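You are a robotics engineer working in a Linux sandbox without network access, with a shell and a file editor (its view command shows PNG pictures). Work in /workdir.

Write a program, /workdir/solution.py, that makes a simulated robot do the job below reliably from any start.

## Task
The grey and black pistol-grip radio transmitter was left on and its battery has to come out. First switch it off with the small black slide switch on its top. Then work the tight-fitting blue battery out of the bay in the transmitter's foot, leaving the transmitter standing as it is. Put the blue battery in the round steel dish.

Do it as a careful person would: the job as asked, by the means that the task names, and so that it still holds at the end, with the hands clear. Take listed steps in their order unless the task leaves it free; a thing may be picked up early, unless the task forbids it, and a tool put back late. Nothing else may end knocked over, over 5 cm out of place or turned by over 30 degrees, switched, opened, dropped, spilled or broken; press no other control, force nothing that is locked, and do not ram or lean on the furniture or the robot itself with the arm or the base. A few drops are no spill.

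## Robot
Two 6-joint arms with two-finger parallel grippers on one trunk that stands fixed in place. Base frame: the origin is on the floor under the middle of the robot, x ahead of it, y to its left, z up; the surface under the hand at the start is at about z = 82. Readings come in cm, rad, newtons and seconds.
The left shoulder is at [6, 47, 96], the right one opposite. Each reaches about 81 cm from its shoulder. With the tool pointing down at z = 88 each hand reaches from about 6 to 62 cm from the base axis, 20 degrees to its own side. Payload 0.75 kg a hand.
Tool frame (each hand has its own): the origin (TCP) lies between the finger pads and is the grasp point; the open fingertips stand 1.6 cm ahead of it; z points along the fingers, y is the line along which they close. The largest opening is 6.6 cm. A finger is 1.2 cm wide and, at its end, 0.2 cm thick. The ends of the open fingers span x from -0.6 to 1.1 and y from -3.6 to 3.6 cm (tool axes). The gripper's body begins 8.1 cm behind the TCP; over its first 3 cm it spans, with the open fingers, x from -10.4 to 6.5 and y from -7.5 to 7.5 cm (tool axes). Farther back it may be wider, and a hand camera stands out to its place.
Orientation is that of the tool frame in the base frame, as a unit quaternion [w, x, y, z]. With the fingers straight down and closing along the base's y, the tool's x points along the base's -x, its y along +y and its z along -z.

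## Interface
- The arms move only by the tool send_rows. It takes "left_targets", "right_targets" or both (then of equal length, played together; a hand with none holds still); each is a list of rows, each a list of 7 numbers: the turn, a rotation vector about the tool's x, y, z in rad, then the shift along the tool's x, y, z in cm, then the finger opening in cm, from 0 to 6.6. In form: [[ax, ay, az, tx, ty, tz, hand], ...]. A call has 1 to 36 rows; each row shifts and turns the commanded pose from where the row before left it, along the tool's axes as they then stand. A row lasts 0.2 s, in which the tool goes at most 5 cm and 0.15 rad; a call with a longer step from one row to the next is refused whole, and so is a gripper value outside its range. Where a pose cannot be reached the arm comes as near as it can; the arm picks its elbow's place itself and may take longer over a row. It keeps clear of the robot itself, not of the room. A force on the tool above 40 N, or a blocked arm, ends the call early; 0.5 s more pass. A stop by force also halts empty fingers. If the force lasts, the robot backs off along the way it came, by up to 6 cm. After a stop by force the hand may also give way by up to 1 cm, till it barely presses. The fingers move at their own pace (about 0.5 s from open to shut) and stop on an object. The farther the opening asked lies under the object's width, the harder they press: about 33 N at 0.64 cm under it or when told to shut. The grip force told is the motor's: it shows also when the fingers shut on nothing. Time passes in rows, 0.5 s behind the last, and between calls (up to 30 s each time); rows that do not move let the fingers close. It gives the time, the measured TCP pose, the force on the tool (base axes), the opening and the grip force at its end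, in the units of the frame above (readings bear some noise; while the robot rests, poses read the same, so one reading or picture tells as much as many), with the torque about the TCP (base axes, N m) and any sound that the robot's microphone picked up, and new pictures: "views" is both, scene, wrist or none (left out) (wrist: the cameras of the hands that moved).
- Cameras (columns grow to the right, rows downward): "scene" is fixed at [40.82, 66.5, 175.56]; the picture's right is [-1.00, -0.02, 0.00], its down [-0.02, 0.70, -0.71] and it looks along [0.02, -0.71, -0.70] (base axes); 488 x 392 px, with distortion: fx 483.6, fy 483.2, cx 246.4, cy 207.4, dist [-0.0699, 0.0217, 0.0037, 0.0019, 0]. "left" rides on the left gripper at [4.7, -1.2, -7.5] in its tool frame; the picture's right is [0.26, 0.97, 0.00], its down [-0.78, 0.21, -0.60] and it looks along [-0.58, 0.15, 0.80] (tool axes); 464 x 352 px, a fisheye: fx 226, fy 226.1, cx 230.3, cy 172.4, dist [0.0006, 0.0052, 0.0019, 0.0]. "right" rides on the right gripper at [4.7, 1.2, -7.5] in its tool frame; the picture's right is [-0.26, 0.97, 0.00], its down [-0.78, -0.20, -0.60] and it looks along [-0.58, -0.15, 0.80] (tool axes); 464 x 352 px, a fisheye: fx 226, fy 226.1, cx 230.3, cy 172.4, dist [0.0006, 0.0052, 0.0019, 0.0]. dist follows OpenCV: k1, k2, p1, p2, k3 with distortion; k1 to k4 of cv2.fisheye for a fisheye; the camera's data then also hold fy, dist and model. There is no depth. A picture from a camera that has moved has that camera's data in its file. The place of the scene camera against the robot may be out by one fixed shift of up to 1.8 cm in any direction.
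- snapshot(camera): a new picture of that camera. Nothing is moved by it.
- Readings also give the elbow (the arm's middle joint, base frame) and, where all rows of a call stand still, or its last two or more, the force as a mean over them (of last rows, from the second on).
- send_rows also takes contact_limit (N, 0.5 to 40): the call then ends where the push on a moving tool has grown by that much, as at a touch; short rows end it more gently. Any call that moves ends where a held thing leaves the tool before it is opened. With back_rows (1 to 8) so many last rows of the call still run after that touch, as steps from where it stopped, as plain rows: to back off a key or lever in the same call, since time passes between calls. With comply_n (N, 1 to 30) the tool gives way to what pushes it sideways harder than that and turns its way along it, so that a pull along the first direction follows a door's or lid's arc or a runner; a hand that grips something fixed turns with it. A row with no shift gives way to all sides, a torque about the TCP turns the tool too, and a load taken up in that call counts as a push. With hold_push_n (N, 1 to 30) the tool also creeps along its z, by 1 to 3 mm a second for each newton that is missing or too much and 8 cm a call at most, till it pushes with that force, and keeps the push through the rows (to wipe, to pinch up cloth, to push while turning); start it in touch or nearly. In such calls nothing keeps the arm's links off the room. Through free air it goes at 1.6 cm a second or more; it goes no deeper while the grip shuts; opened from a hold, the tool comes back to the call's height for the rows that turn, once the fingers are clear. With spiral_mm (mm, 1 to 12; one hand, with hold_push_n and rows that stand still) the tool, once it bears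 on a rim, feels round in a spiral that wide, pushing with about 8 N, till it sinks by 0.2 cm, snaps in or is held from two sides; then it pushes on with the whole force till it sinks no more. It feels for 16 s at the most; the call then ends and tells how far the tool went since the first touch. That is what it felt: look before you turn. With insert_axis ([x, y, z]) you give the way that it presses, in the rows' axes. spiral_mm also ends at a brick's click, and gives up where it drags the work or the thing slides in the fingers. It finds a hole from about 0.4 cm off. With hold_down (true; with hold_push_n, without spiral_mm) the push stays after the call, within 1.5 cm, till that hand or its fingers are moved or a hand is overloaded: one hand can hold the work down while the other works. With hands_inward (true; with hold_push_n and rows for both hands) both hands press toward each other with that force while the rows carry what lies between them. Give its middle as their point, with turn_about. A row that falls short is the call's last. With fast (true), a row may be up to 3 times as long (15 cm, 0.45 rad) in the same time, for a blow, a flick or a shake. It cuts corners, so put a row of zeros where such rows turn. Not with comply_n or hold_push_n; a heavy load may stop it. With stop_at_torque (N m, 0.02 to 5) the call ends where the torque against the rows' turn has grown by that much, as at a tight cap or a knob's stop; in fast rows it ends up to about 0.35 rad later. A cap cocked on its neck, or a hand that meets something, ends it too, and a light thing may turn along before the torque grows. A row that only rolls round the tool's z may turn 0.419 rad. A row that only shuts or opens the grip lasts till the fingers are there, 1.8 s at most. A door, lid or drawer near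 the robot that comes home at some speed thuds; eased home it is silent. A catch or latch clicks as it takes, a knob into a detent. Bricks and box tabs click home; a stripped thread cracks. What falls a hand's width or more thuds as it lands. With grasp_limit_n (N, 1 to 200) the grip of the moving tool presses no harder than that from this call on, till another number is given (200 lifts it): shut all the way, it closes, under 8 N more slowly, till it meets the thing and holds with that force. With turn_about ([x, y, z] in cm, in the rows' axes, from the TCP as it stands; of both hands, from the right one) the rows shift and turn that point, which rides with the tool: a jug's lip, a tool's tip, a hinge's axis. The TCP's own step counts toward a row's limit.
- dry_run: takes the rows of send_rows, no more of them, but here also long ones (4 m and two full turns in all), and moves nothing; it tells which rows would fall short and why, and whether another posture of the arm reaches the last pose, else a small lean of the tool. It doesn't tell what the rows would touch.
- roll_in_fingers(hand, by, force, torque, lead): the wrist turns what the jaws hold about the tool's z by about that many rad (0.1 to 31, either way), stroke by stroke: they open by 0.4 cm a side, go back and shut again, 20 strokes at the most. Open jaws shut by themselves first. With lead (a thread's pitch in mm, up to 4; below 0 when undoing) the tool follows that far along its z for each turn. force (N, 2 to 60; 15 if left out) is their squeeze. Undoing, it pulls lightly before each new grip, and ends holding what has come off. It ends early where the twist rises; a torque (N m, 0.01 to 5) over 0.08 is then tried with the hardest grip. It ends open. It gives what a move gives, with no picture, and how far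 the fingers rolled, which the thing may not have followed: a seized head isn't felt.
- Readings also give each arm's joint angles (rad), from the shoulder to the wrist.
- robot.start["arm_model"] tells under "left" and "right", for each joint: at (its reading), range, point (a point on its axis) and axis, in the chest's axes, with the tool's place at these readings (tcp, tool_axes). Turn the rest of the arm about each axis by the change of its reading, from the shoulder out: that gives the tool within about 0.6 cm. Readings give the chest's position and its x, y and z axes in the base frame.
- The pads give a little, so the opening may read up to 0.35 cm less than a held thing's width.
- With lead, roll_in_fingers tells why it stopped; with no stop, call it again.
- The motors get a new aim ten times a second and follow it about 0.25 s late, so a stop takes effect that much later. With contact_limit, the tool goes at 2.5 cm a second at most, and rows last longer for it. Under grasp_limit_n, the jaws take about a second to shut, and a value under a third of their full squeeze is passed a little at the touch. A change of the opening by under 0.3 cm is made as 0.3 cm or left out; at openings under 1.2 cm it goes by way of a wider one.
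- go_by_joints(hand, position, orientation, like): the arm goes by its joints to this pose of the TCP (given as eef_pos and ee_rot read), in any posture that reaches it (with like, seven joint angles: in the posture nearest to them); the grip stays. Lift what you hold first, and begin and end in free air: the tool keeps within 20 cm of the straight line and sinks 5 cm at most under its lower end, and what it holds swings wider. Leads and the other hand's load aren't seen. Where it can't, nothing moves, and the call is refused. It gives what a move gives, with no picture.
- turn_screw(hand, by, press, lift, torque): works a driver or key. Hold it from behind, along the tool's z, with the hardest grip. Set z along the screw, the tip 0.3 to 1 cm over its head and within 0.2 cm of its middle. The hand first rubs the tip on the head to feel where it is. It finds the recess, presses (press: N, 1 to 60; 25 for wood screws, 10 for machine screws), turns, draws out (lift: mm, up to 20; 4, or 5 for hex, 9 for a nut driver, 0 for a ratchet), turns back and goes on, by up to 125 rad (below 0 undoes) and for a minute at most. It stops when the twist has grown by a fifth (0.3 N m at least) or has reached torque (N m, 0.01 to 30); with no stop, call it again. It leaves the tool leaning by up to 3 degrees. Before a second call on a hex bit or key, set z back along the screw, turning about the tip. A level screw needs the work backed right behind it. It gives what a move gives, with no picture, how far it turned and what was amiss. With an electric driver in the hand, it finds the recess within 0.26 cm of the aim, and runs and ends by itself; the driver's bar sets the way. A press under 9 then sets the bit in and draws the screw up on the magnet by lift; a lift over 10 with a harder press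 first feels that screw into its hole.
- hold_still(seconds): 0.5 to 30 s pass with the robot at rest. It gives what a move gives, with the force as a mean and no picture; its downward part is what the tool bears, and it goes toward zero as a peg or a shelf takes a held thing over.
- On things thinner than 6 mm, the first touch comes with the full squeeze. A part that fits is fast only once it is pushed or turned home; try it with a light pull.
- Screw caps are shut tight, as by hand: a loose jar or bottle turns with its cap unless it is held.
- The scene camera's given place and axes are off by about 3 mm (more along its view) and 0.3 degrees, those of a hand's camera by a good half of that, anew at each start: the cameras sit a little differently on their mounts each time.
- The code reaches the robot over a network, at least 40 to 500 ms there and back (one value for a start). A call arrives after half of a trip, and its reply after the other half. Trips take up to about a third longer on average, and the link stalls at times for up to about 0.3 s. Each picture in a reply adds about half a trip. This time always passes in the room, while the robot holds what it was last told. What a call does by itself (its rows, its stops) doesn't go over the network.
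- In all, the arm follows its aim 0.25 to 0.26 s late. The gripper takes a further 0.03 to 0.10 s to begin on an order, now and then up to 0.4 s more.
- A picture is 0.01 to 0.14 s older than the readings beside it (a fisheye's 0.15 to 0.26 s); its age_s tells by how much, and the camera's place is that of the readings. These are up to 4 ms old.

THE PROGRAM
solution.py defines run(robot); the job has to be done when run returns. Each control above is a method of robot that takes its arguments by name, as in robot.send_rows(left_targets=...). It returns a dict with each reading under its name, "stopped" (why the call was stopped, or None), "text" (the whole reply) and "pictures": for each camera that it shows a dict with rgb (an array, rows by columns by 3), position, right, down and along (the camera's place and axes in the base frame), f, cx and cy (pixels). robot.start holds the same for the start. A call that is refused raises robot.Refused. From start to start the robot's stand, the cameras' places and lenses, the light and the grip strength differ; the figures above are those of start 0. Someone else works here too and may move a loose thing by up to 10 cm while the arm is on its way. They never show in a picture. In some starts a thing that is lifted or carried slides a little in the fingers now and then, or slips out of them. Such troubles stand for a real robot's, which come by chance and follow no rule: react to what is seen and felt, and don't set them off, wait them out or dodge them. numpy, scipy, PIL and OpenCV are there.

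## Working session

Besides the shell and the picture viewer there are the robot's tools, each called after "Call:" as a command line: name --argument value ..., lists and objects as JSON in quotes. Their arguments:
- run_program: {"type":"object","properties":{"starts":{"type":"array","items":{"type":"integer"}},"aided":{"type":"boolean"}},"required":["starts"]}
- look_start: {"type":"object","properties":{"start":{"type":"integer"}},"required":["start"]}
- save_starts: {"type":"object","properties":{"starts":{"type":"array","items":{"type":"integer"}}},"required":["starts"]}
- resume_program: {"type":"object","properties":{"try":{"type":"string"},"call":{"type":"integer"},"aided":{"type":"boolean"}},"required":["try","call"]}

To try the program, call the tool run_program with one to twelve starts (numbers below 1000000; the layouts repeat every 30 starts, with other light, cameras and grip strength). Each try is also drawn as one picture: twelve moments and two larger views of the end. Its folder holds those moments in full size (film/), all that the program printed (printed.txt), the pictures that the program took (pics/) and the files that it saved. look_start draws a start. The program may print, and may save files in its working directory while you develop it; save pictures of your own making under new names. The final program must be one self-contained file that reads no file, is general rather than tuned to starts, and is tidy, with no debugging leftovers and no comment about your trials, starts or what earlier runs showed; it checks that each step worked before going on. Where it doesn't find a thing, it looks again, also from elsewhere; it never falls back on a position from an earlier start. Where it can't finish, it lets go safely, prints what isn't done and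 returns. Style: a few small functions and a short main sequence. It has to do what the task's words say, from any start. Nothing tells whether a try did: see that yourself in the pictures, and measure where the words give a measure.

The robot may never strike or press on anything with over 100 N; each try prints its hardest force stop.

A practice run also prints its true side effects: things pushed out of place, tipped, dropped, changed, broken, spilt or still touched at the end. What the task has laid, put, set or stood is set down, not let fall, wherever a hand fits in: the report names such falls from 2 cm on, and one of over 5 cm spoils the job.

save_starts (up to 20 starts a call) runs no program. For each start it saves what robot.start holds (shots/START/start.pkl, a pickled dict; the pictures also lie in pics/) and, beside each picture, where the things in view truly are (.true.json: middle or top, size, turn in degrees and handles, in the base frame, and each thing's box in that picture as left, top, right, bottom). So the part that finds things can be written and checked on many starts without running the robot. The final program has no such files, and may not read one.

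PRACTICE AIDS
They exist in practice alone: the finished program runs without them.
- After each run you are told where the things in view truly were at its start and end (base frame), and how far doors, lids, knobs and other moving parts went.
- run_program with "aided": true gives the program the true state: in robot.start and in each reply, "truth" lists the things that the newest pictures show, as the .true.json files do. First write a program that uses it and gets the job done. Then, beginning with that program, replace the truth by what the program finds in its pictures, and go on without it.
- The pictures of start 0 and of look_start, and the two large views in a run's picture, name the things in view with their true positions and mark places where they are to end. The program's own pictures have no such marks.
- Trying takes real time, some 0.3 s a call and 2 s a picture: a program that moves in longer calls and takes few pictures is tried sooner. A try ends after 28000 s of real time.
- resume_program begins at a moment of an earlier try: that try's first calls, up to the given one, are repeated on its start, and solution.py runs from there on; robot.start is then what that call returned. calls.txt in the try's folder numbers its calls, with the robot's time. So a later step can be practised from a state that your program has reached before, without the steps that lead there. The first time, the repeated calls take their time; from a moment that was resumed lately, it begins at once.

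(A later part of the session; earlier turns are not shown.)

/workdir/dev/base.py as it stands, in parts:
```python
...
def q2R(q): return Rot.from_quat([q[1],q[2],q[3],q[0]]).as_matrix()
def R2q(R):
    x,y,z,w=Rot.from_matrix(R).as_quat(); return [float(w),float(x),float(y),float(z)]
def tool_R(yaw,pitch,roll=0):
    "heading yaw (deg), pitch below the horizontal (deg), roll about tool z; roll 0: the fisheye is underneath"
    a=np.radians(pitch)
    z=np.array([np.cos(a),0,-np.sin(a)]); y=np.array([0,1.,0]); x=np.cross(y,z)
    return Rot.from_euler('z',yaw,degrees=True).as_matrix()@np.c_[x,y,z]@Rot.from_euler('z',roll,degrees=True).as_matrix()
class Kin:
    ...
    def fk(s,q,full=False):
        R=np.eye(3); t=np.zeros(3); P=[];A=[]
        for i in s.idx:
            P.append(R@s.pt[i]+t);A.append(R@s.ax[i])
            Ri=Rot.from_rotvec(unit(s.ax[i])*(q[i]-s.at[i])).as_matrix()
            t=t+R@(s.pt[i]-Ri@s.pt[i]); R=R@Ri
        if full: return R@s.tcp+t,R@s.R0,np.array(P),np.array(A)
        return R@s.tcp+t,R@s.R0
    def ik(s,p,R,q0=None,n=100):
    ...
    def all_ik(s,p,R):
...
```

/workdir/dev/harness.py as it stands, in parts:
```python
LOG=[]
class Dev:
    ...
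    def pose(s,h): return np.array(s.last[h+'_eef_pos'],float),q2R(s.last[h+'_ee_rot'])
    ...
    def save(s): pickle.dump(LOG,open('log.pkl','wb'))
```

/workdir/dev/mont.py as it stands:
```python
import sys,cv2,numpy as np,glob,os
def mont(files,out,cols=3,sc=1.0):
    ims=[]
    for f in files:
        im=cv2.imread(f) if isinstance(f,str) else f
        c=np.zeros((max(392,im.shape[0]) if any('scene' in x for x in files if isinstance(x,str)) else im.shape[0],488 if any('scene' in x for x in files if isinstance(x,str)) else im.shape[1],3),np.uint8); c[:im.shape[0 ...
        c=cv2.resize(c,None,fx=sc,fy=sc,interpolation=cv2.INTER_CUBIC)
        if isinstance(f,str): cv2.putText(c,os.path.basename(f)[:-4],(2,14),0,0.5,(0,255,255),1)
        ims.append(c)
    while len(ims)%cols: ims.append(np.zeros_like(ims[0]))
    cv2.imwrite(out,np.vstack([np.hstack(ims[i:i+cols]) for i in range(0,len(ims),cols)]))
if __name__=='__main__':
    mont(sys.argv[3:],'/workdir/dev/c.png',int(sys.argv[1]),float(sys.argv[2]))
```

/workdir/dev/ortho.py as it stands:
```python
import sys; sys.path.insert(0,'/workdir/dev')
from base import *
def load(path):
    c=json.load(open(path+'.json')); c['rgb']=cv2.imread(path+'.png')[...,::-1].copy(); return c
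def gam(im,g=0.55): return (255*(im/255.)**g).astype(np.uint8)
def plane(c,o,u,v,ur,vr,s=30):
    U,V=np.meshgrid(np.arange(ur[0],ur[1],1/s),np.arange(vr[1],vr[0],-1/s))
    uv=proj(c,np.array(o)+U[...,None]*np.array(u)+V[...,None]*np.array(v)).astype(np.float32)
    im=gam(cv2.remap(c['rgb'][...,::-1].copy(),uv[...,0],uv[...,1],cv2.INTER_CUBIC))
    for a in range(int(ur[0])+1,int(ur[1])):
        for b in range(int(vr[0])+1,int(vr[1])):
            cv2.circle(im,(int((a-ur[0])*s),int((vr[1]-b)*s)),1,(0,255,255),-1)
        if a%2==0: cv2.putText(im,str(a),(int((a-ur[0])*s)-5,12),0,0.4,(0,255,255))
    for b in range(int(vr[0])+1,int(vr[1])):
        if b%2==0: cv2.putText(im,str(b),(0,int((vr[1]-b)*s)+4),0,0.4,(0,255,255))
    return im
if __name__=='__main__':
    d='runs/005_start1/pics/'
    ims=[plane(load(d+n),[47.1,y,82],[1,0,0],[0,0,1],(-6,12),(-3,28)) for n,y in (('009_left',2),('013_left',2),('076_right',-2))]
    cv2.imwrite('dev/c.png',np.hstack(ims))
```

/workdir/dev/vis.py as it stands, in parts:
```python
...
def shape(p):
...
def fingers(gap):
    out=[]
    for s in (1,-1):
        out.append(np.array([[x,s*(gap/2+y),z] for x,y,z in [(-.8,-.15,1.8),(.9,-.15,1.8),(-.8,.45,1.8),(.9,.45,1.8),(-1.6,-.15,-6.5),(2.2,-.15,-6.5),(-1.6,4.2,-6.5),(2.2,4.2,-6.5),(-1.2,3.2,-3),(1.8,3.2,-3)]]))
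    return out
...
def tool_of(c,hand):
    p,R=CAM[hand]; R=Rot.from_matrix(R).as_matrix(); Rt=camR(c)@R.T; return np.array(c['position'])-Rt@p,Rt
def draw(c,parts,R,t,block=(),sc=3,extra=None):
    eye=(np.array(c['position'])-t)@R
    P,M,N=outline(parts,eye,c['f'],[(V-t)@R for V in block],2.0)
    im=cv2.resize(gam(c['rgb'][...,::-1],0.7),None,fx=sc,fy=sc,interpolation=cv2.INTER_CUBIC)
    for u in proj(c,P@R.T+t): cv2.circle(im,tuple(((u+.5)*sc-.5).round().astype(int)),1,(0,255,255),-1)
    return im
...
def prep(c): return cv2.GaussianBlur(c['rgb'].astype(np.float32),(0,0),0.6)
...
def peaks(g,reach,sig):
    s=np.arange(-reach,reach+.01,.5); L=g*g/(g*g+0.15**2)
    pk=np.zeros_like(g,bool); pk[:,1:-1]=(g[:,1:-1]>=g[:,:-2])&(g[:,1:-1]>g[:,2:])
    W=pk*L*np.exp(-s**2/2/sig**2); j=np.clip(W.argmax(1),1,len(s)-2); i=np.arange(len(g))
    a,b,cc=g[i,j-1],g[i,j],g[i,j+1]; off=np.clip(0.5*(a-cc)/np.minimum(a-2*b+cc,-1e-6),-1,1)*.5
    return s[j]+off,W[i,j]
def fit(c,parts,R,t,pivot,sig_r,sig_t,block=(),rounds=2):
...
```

View /workdir/dev/c.png

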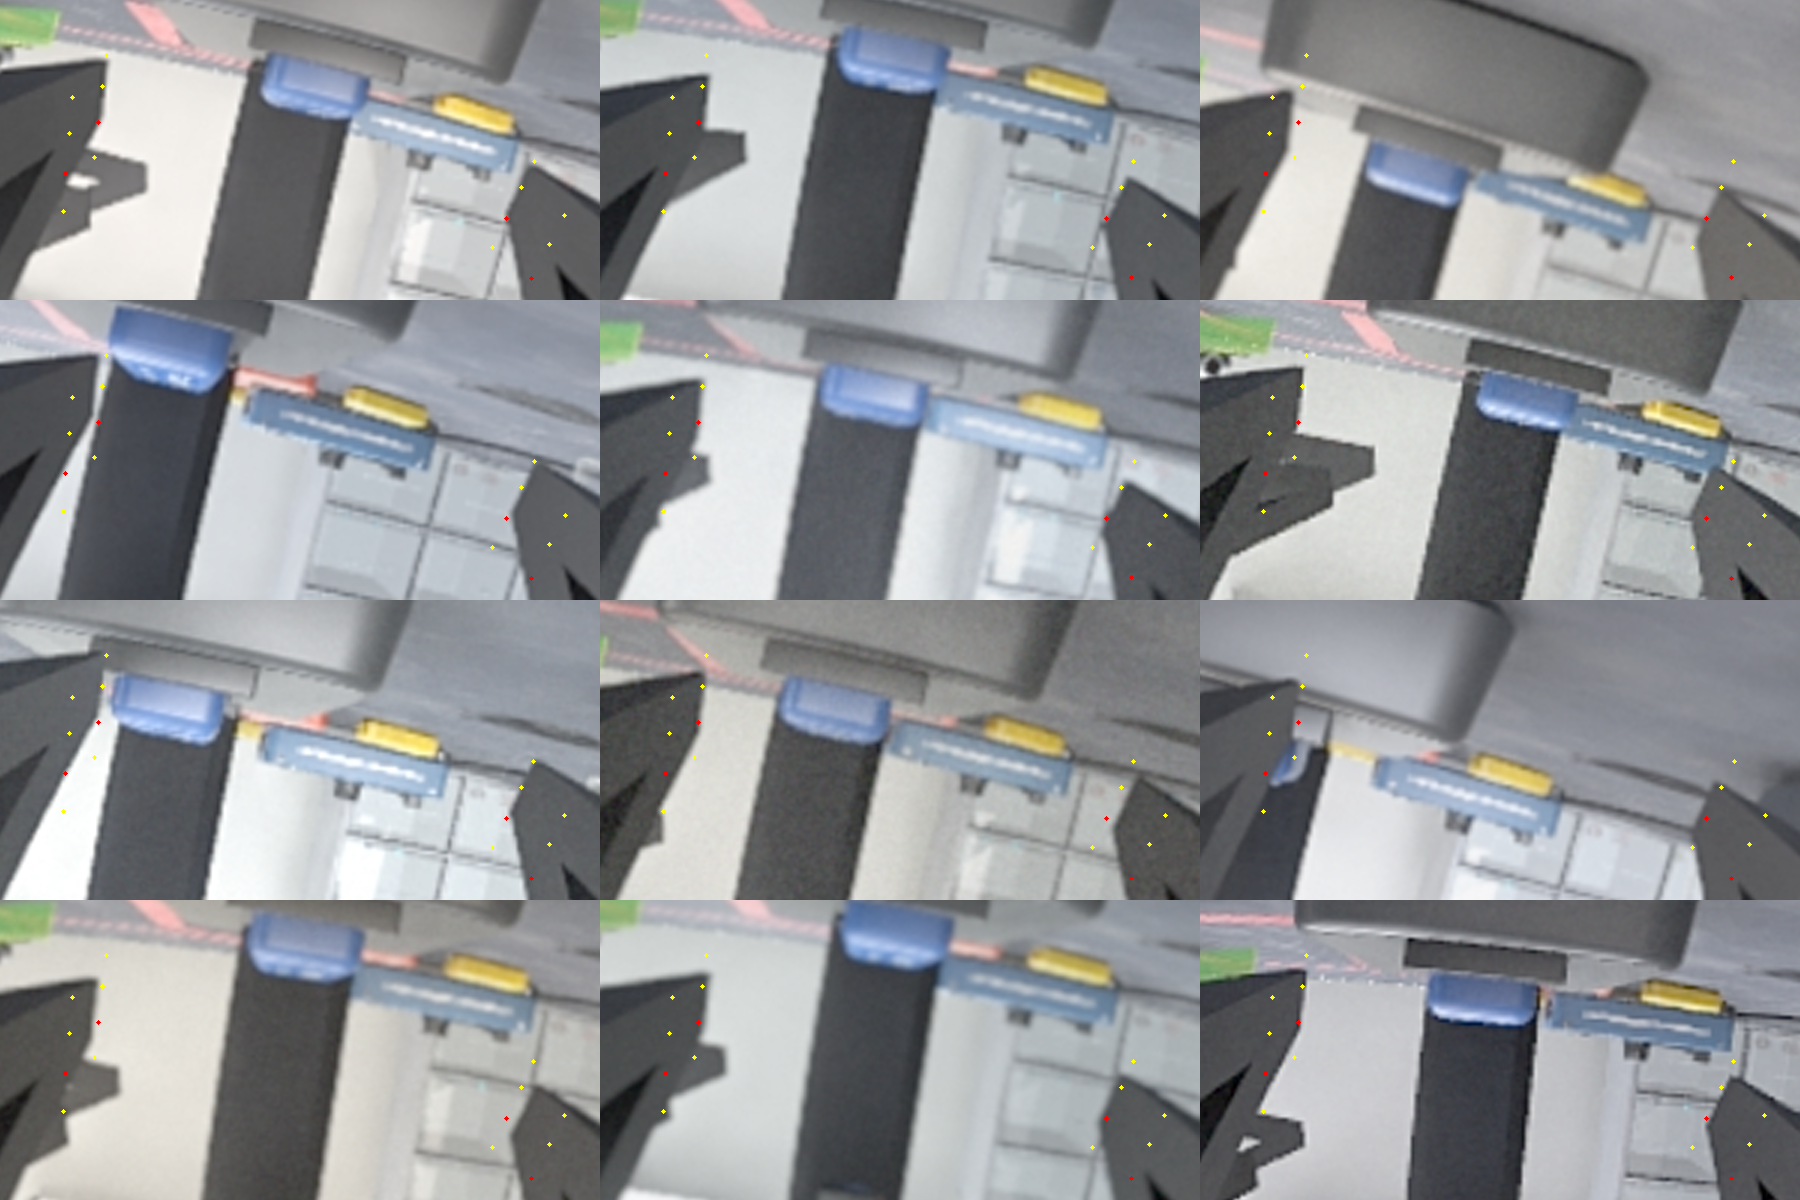

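```bash
cd /workdir; cat > dev/t8.py <<'E'
from vis import *
import vis
from mont import mont
F0=dict(a0=-0.35,a1=0.85,t0=0.25,b0=-0.9,b1=1.3,t1=2.0,u1=2.0,g=0.0)
def fshape(p,gap=6.6):
    p=type('p',(),p)
    return {f'f{s}':np.array([[x,s*(gap/2+p.g+y),z] for x,y,z in [(p.a0,0,1.6),(p.a1,0,1.6),(p.a0,p.t0,1.6),(p.a1,p.t0,1.6),(p.b0,0,-2),(p.b1,0,-2),(p.b0,p.u1,-2),(p.b1,p.t1,-2)]]) for s in (1,-1)}
G={}
for s in (0,2,3,4,5,6,7,8,9,10,11,12):
    L=pickle.load(open(f'runs/006_start{s}/log.pkl','rb')); last=None
    for tag,h,r,p,R in L:
        if p is not None: last=r; continue
        if h=='scene': continue
        c=r['pictures'][h]; tp,tR=tool_of(c,h)
        st=pickle.load(open(f'shots/{s}/start.pkl','rb')); c0=st['pictures'][h]; R0=q2R(st[h+'_ee_rot'])
        c=dict(c,position=(c0['position']-st[h+'_eef_pos'])@R0,right=c0['right']@R0,down=c0['down']@R0,along=c0['along']@R0)
        G.setdefault((s,h),[]).append((c,prep(c),tag))
om=vis.measure
def meas(c,img,parts,R,t,block,reach):
    P,M,N,k,g=om(c,img,parts,R,t,block,reach); ok=((P-t)@R)[:,2]>-1.7
    return P[ok],M[ok],N[ok],k[ok],g[ok]
vis.measure=meas
P=dict(F0); keys=list(P); nk=len(keys)
off={}
for it in range(12):
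    parts=fshape(P); dp=[fshape({**P,k:P[k]+0.01}) for k in keys]
    if it in (0,5,11):
        for key in G:
            r=[fit(c,parts,np.eye(3),np.zeros(3),np.zeros(3),1e-4,0.25,rounds=1) for c,_,_ in G[key]]
            off[key]=np.median([x[1] for x in r],0)
            if it==11: print(key,off[key],'sd',np.std([x[1] for x in r],0),np.array([x[2] for x in r]),G[key][0][0]['position']-off[key])
    H=np.zeros((nk+3*len(G),)*2); b=np.zeros(len(H)); tot=[]
    for i,key in enumerate(G):
      for c,img,_ in G[key]:
        t=off[key]; Pt,M,N,k,g=meas(c,img,parts,np.eye(3),t,(),8); s,w=peaks(g,8,3 if it<6 else 1.3)
        J=np.zeros((len(s),len(H)))
        for name in set(N):
            m=N==name; base=(M[m]@parts[name].T); wv=np.exp((base-base.max(1,keepdims=True))/0.01)
            wv=wv/(np.linalg.norm((Pt[m]-t)[:,None]-parts[name][None],axis=2)+1e-3); wv/=wv.sum(1,keepdims=True)
            for j in range(nk): J[m,j]=((M[m]@(dp[j][name]-parts[name]).T)*wv).sum(1)/0.01
        J[:,nk+3*i:nk+3*i+3]=M; J*=k[:,None]
        H+=J.T@(J*w[:,None])/4; b+=J.T@(w*s)/4; tot.append((w.mean(),np.sqrt((w*s*s).sum()/w.sum())))
    pr=np.r_[[1/.5**2]*nk,[1/.17**2]*(3*len(G))]
    b-=pr*np.r_[[P[k]-F0[k] for k in keys],np.ravel([off[k] for k in G])]
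    x=np.linalg.solve(H+np.diag(pr),b)
    for j,k in enumerate(keys): P[k]+=x[j]
    for i,key in enumerate(G): off[key]=off[key]+x[nk+3*i:nk+3*i+3]
print(np.mean(tot,0),{k:round(float(v),2) for k,v in P.items()},np.mean(list(off.values()),0),np.std(list(off.values()),0))
mont([draw(G[k][j][0],fshape(P),np.eye(3),off[k],(),2)[150:550,100:830] for k,j in (((0,'left'),0),((3,'left'),3),((4,'right'),1),((9,'left'),5))],'dev/c.png',2,1)
E
python3 dev/t8.py
```

```text
(0, 'right') [-0.01 -0.02  0.32] sd [0.   0.   0.01] [0.91 0.87] [ 4.86  1.29 -7.76]
(0, 'left') [-0.   -0.14  0.07] sd [0.   0.01 0.02] [0.69 0.7  0.85 0.92 0.85 0.88] [ 4.61 -1.19 -7.6 ]
(2, 'right') [0.   0.16 0.4 ] sd [0. 0. 0.] [0.83 0.91] [ 4.81  1.01 -7.79]
(2, 'left') [-0.23 -0.02  0.03] sd [0.   0.01 0.02] [0.71 0.71 0.89 0.86 0.87 0.87] [ 4.81 -1.26 -7.59]
(3, 'right') [-0.12  0.05  0.09] sd [0. 0. 0.] [0.91 0.91] [ 4.81  1.11 -7.53]
(3, 'left') [-0.3  -0.04 -0.19] sd [0.   0.   0.02] [0.7  0.63 0.87 0.88 0.87 0.84] [ 5.01 -1.12 -7.35]
(4, 'right') [-0.02  0.09  0.1 ] sd [0.   0.   0.01] [0.84 0.84] [ 4.78  1.24 -7.53]
(4, 'left') [ 0.35 -0.24 -0.2 ] sd [0.   0.01 0.02] [0.74 0.75 0.87 0.91 0.87 0.91] [ 4.43 -1.11 -7.33]
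(5, 'right') [ 0.17 -0.1   0.05] sd [0.01 0.01 0.02] [0.88 0.84] [ 4.56  1.27 -7.46]
(5, 'left') [-0.21  0.06 -0.05] sd [0.01 0.01 0.04] [0.6  0.69 0.86 0.88 0.81 0.84] [ 4.84 -1.21 -7.48]
(6, 'right') [0.   0.09 0.21] sd [0.   0.   0.01] [0.88 0.87] [ 4.69  1.23 -7.65]
(6, 'left') [-0.01 -0.25  0.33] sd [0.01 0.01 0.01] [0.73 0.78 0.83 0.86 0.88 0.93] [ 4.84 -1.07 -7.88]
(7, 'right') [ 0.05  0.1  -0.18] sd [0.   0.   0.01] [0.9 0.9] [ 4.7   1.22 -7.24]
(7, 'left') [ 0.27 -0.22 -0.04] sd [0.   0.   0.01] [0.7  0.73 0.87 0.87 0.84 0.85] [ 4.44 -1.15 -7.5 ]
(8, 'right') [ 0.07  0.   -0.23] sd [0.01 0.01 0.02] [0.94 0.91] [ 4.71  1.19 -7.24]
(8, 'left') [-0.05  0.01 -0.22] sd [0.   0.01 0.03] [0.68 0.69 0.86 0.88 0.86 0.82] [ 4.67 -1.28 -7.31]
(9, 'right') [ 0.21  0.1  -0.05] sd [0.01 0.01 0.02] [0.87 0.85] [ 4.4   1.18 -7.38]
(9, 'left') [-0.13 -0.11  0.04] sd [0.   0.01 0.02] [0.74 0.7  0.79 0.87 0.9  0.89] [ 4.92 -1.09 -7.62]
(10, 'right') [-0.13  0.02  0.03] sd [0.   0.01 0.01] [0.9  0.89] [ 4.93  1.17 -7.51]
(10, 'left') [-0.13 -0.01 -0.39] sd [0.01 0.01 0.03] [0.68 0.7  0.8  0.86 0.85 0.85] [ 4.71 -1.21 -7.14]
(11, 'right') [ 0.34  0.18 -0.05] sd [0. 0. 0.] [0.92 0.89] [ 4.42  1.15 -7.41]
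(11, 'left') [-0.15 -0.13  0.23] sd [0.01 0.01 0.03] [0.69 0.78 0.84 0.88 0.89 0.87] [ 4.87 -1.19 -7.75]
(12, 'right') [ 0.02  0.2  -0.04] sd [0. 0. 0.] [0.9  0.89] [ 4.6   1.08 -7.42]
(12, 'left') [ 0.09 -0.03 -0.06] sd [0.   0.   0.01] [0.75 0.77 0.82 0.87 0.84 0.88] [ 4.7  -1.2  -7.47]
[0.84 0.5 ] {'a0': -0.07, 'a1': 0.91, 't0': 0.11, 'b0': -0.75, 'b1': 1.7, 't1': 1.43, 'u1': 2.0, 'g': -0.01} [ 0.   -0.01  0.01] [0.17 0.12 0.19]
```

View /workdir/dev/c.png

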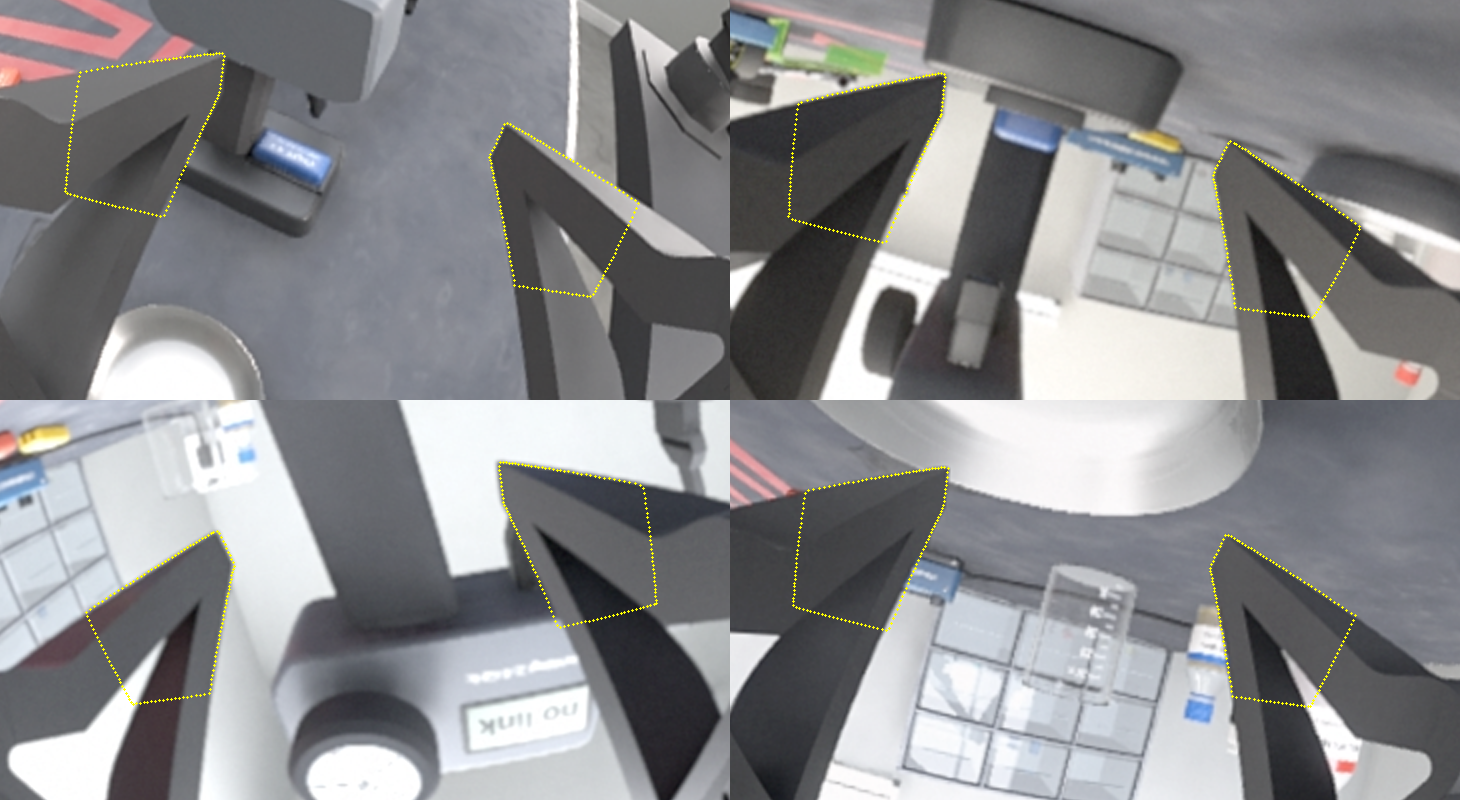

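```bash
cd /workdir; cat > dev/t9.py <<'E'
from vis import *
from ortho import plane
from mont import mont
s,h=12,'left'
L=pickle.load(open(f'runs/006_start{s}/log.pkl','rb'))
st=pickle.load(open(f'shots/{s}/start.pkl','rb')); c0=st['pictures'][h]; R0=q2R(st[h+'_ee_rot'])
ims=[]
for tag in ('sw_near','dish_near'):
    c=[l for l in L if l[0]==tag and l[3] is None][0][2]['pictures'][h]
    c=dict(c,position=np.array([4.7,-1.2,-7.47]),right=c0['right']@R0,down=c0['down']@R0,along=c0['along']@R0)
    ims.append(plane(c,[0,3.3,0],[0,0,1],[1,0,0],(-9,3),(-4,5),60))
mont(ims,'dev/c.png',2,1)
P,_=pickle.load(open('dev/shape.pkl','rb')); P.update(by=1.45,bz=2.9); parts=shape(P)
for s in (0,2,3,4,5,6,7,8,9,10,11,12):
    L=pickle.load(open(f'runs/006_start{s}/log.pkl','rb'))
    b=np.array([x for x in json.load(open(f'shots/{s}/pics/000_scene.true.json'))['things'] if x['name']=='transmitter battery'][0]['centre']); b[2]=82
    line=''
    for tag,h,r,p,R in L:
        if p is not None or h=='scene' or 'dish' in tag: continue
        c=r['pictures'][h]; tp,tR=tool_of(c,h); block=[V@tR.T+tp for V in fingers(6.6)]
        R,t,q,x=fit(c,parts,np.eye(3),b,tp,0.07,1.2,block)
        line+='|%.2f %3.0f%3.0f%3.0f %4.1f %4.1f %4.1f'%(q,*np.degrees(-x[:3]@tR),*-x[3:])
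    print('%2d'%s,line)
E
python3 dev/t9.py
```

```text
 0 |0.79  -2 -0  0 -0.1 -0.3  0.6|0.74  -2 -1  0 -0.1 -0.3  0.4|0.70  -0 -2 -0 -0.7 -0.4 -0.8|0.71   1 -1  0 -0.7 -0.4 -0.7|0.78   2 -2 -0 -0.9 -1.0  0.8|0.74   2 -2 -0 -0.9 -1.2  0.4
 2 |0.77  -2  3 -6 -0.8  0.1 -0.6|0.71  -2  3 -6 -1.1  0.4 -0.7|0.72  -3 -2  2 -0.9 -0.8 -0.6|0.70  -1 -3  3 -0.8 -0.8 -0.7|0.79   0 -3  1 -0.3 -0.6  1.0|0.75   0 -4  1 -0.3 -0.8  0.7
 3 |0.82   2 -3  1  0.8 -0.8  1.2|0.75   2 -3  1  1.0 -0.8  1.1|0.70   4  1 -6  0.5  0.7  0.8|0.70   2  2 -6  0.5  0.4  1.1|0.75   1  3 -5 -1.3  0.1 -1.1|0.72   1  2 -5 -1.0  0.1 -1.4
 4 |0.74   1 -1 -4  0.2 -0.7  0.4|0.67   2 -0 -3  0.2 -0.5  0.3|0.74  -2  1 -4  0.2  0.1  0.3|0.74  -2  0 -4  0.3  0.1 -0.1|0.78  -3 -0 -4  1.1  1.2  0.4|0.68  -3 -1 -4  1.3  1.2  0.3
 5 |0.78   2  3  2 -0.5 -0.1 -0.1|0.77   2  3  3 -0.6  0.0 -0.3|0.62  -1 -2  1 -0.4 -0.6 -0.2|0.67   0 -1  2 -0.4 -0.6 -0.3|0.71   1 -2  1 -0.7 -0.6  0.2|0.71   1 -2  1 -0.6 -0.7  0.1
 6 |0.78  -1  2  1 -0.7 -0.0 -0.5|0.71  -1  2  1 -0.8  0.2 -0.5|0.75   1 -2  1 -0.9 -0.2 -0.4|0.70   1 -1  2 -0.8 -0.4 -0.0|0.80   3 -2  0 -1.7 -1.5  0.7|0.75   3 -3  1 -1.5 -1.5  0.4
 7 |0.80   3 -1 -0  0.8 -0.5  0.7|0.75   4 -1 -0  0.9 -0.5  0.6|0.69   2  2 -1  0.7  0.7  0.5|0.74   1  1 -2  0.8  0.8  0.3|0.74  -2  2 -1  0.3  1.2 -0.2|0.72  -2  2 -1  0.4  1.3 -0.4
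 8 |0.82  -0 -2  2  0.4  0.0  0.9|0.75   0 -2  2  0.5  0.1  0.9|0.67   1  1 -1  0.2 -0.1  0.3|0.72  -0  1 -1  0.2 -0.1  0.3|0.77  -0  1 -2 -0.4 -0.1 -0.1|0.74  -0  1 -2 -0.2 -0.0 -0.2
 9 |0.76   0  2  5 -0.5  0.2  0.1|0.73   0  2  5 -0.5  0.3 -0.0|0.48   5  5 -4 -0.5 -0.1  1.7|0.69  -1  4 -8  1.2  1.1  2.0|0.26   4 11 -0  1.0  2.4  0.3|0.32  -1  1 -5  0.5  0.4 -1.4
10 |0.80   1 -3  2  0.9 -0.6  1.1|0.72   2 -3  2  1.1 -0.7  1.0|0.70  -4 -3  5 -0.9 -1.4 -0.8|0.66  -2 -3  6 -0.8 -1.4 -1.0|0.77   1 -4  4  0.3 -0.7  1.1|0.72   1 -5  4  0.4 -0.9  0.8
11 |0.81  -1 -1  1  0.2 -0.0  0.9|0.74  -1 -2  1  0.3  0.1  0.8|0.68  -4 -3  4 -1.0 -0.9 -0.6|0.66  -2 -3  4 -0.8 -0.8 -0.8|0.75  -0 -4  3 -0.1 -0.6  1.4|0.70  -0 -5  3  0.0 -0.7  1.3
12 |0.80   4 -4 -1  1.5 -1.2  1.7|0.26  -3 -6  0  0.7 -0.5  1.1|0.74  -1 -2  7 -0.5 -0.7 -0.5|0.71  -0 -2  8 -0.2 -0.5 -0.4|0.81   1 -2  7 -0.3 -0.7  0.7|0.76   1 -2  7 -0.1 -0.8  0.5
```

View /workdir/dev/c.png

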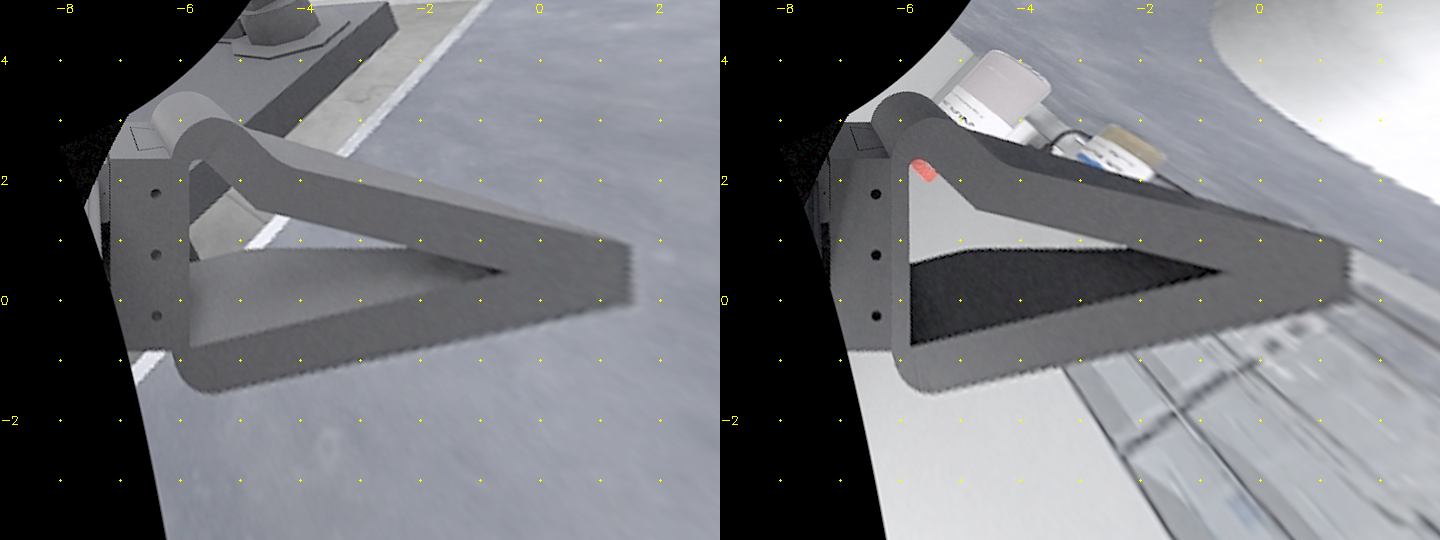

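```bash
cd /workdir; cat > dev/e4.py <<'E'
def run(robot):
    d=Dev(robot); h='left'; K=d.K[h]; b=np.array([52.1,-5,82])
    q=K.at
    for p,a in (([-18,20,24],(-10,50,0)),([-12,1,12],(0,25,0))):
        R=tool_R(*a); p=b+p
        q=min([x for x in K.all_ik(p,R) if x[5]>0],key=lambda x:np.abs(x-q).sum())
        d.last=robot.go_by_joints(hand=h,position=list(map(float,p)),orientation=R2q(R),like=list(map(float,q)))
    d.cmd[h]=(p,R); q0=q.copy()
    def step(dq,tag):
        p,R=d.cmd[h]; p1,R1=K.fk(q0+np.radians(dq))
        d.last=robot.send_rows(left_targets=[[*map(float,Rot.from_matrix(R.T@R1).as_rotvec()),*map(float,R.T@(p1-p)),6.6]]); d.cmd[h]=(p1,R1)
        qm=K.ik(*d.pose(h),q0)[0]
        LOG.append((tag,dq.copy(),np.degrees(qm-q0),np.degrees(d.last['left_joint angles']-q0),d.last))
    dq=np.zeros(7)
    for j,s,n in ((1,.4,9),(3,.3,7),(0,.15,5),(4,.4,6),(5,.3,5),(6,.3,5)):
        for k in [-1]*n+[0,0]+[1]*n+[0]:
            dq[j]+=k*s; step(dq,j)
    print(d.last['text'])
    d.save()
E
cat dev/base.py dev/harness.py dev/e4.py > solution.py
```

```text
(no output)
```

Call:
run_program --starts '[0,9]'

```text
start 0: the program ran to its end; ended at 105 s after 94 calls; force stops 0; side effects: none; picture: runs/007_start0/film.png
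truly, at the start (base frame, cm): transmitter switch middle [52.7, -5.0, 101.8], slid to 1.2 (shut 0.0, open 1.2); radio transmitter middle [54.9, -5.0, 95.1], turned 0.0 degrees; transmitter battery middle [52.1, -5.0, 85.3], turned 0.0 degrees; steel parts dish middle [52.0, 13.0, 83.2], turned -90.0 degrees; lid middle [67.0, 42.0, 98.3], turned -90.0 degrees; front foam wheel middle [61.6, -42.7, 85.0], turned -57.0 degrees; front left steering knuckle middle [62.4, -42.2, 85.0], turned to -0.0 degrees (shut -18.0, open 18.0)
truly, at the end (base frame, cm): transmitter switch middle [52.7, -5.0, 101.8], slid to 1.2 (shut 0.0, open 1.2); radio transmitter middle [54.9, -5.0, 95.1], turned 0.0 degrees; transmitter battery middle [52.1, -5.0, 85.3], turned 0.0 degrees; steel parts dish middle [52.0, 13.0, 83.2], turned -90.0 degrees; transmitter steering wheel middle [58.0, -9.3, 98.0], turned to -0.0 degrees (shut -35.0, open 35.0); receiver battery middle [79.0, 0.0, 82.7], turned -70.0 degrees; receiver battery middle [79.5, 7.5, 82.7], turned -105.0 degrees; front foam wheel middle [61.6, -42.7, 85.0], turned -57.0 degrees; front left steering knuckle middle [62.4, -42.2, 85.0], turned to -0.0 degrees (shut -18.0, open 18.0)
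truly, parts that move: transmitter switch slides from 0 (shut) to 12 (open) mm: 12 at the start, 12 to 12 on the way, 12 at the end; front left steering knuckle turns from -18 (shut) to 18 (open) degrees: -0 at the start, -0 to -0 on the way, -0 at the end; transmitter steering wheel turns from -35 (shut) to 35 (open) degrees: -0 at the start, -0 to -0 on the way, -0 at the end
time_s: 104.8
left_eef_pos: [40.02, -3.76, 92.47]
left_ee_rot: [0.532, 0.006, 0.847, 0.011]
left_ft_force: [0.5, -6.0, 0.6]
left_mean force: [0.95, -5.84, 0.56]
left_torque: [0.23, -0.21, 0.29]
left_finger_gap: 6.6
left_grasp_force: 0.2
left_joint angles: [1.265, 0.803, 0.0, 1.159, -1.232, 1.154, 1.794]
left_elbow: [13.71, 22.5, 112.6]
right_eef_pos: [30.08, -46.97, 115.74]
right_ee_rot: [-0.005, 0.001, 1.0, 0.0]
right_ft_force: [0.0, 0.1, 1.4]
right_mean force: [-0.36, -0.23, -0.17]
right_torque: [-0.01, 0.0, -0.03]
right_finger_gap: 6.6
right_grasp_force: 0.0
right_joint angles: [0.002, -0.333, 0.0, 1.585, 0.0, 1.902, 0.002]
right_elbow: [1.81, -47.0, 126.32]
left joints allow a turn about the tool's z of: [4.712, -1.222]
chest position: [0.0, 0.0, 95.99]
chest axes: [[1.0, 0.0, 0.0], [0.0, 1.0, 0.0], [0.0, 0.0, 1.0]]

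start 9: the program ran to its end; ended at 113 s after 94 calls; force stops 0; side effects: none; picture: runs/007_start9/film.png
truly, at the start (base frame, cm): transmitter switch middle [52.7, -5.0, 101.8], slid to 1.2 (shut 0.0, open 1.2); radio transmitter middle [54.9, -5.0, 95.1], turned 0.0 degrees; transmitter battery middle [52.1, -5.0, 85.3], turned 0.0 degrees; steel parts dish middle [52.0, 13.0, 83.2], turned -90.0 degrees; lid middle [67.0, 42.0, 98.3], turned -90.0 degrees; front foam wheel middle [61.6, -42.7, 85.0], turned -57.0 degrees; front left steering knuckle middle [62.4, -42.2, 85.0], turned to -0.0 degrees (shut -18.0, open 18.0)
truly, at the end (base frame, cm): transmitter switch middle [52.7, -5.0, 101.8], slid to 1.2 (shut 0.0, open 1.2); radio transmitter middle [54.9, -5.0, 95.1], turned 0.0 degrees; transmitter battery middle [52.1, -5.0, 85.3], turned 0.0 degrees; steel parts dish middle [52.0, 13.0, 83.2], turned -90.0 degrees; transmitter brake trigger middle [51.4, -5.0, 92.8], turned to -0.0 degrees (shut 0.0, open 22.0); transmitter steering wheel middle [58.0, -9.3, 98.0], turned to -0.0 degrees (shut -35.0, open 35.0); receiver battery middle [79.0, 0.0, 82.7], turned -70.0 degrees; receiver battery middle [79.5, 7.5, 82.7], turned -105.0 degrees; lab beaker middle [76.0, 24.0, 86.7], turned -90.0 degrees; front foam wheel middle [61.6, -42.7, 85.0], turned -57.0 degrees; front left steering knuckle middle [62.4, -42.2, 85.0], turned to -0.0 degrees (shut -18.0, open 18.0)
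truly, parts that move: transmitter switch slides from 0 (shut) to 12 (open) mm: 12 at the start, 12 to 12 on the way, 12 at the end; front left steering knuckle turns from -18 (shut) to 18 (open) degrees: -0 at the start, -0 to -0 on the way, -0 at the end; transmitter brake trigger turns from 0 (shut) to 22 (open) degrees: -0 at the start, -0 to -0 on the way, -0 at the end; transmitter steering wheel turns from -35 (shut) to 35 (open) degrees: -0 at the start, -0 to -0 on the way, -0 at the end
time_s: 112.6
left_eef_pos: [40.05, -3.78, 92.53]
left_ee_rot: [0.532, 0.007, 0.847, 0.01]
left_ft_force: [-3.0, 9.4, -0.2]
left_mean force: [-2.18, 9.84, 0.05]
left_torque: [-0.13, 0.05, -0.42]
left_finger_gap: 6.61
left_grasp_force: 0.1
left_joint angles: [1.265, 0.801, 0.0, 1.157, -1.23, 1.152, 1.791]
left_elbow: [13.69, 22.51, 112.61]
right_eef_pos: [30.09, -46.96, 115.81]
right_ee_rot: [-0.003, -0.002, 1.0, 0.0]
right_ft_force: [-0.5, -0.4, -0.3]
right_mean force: [0.12, -0.2, -0.04]
right_torque: [-0.03, -0.03, 0.04]
right_finger_gap: 6.61
right_grasp_force: 0.0
right_joint angles: [0.002, -0.335, 0.0, 1.583, 0.0, 1.901, -0.003]
right_elbow: [1.82, -47.0, 126.31]
left joints allow a turn about the tool's z of: [4.712, -1.222]
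chest position: [-0.01, -0.01, 95.98]
chest axes: [[1.0, 0.0, 0.0], [0.0, 1.0, 0.0], [0.0, 0.0, 1.0]]
```

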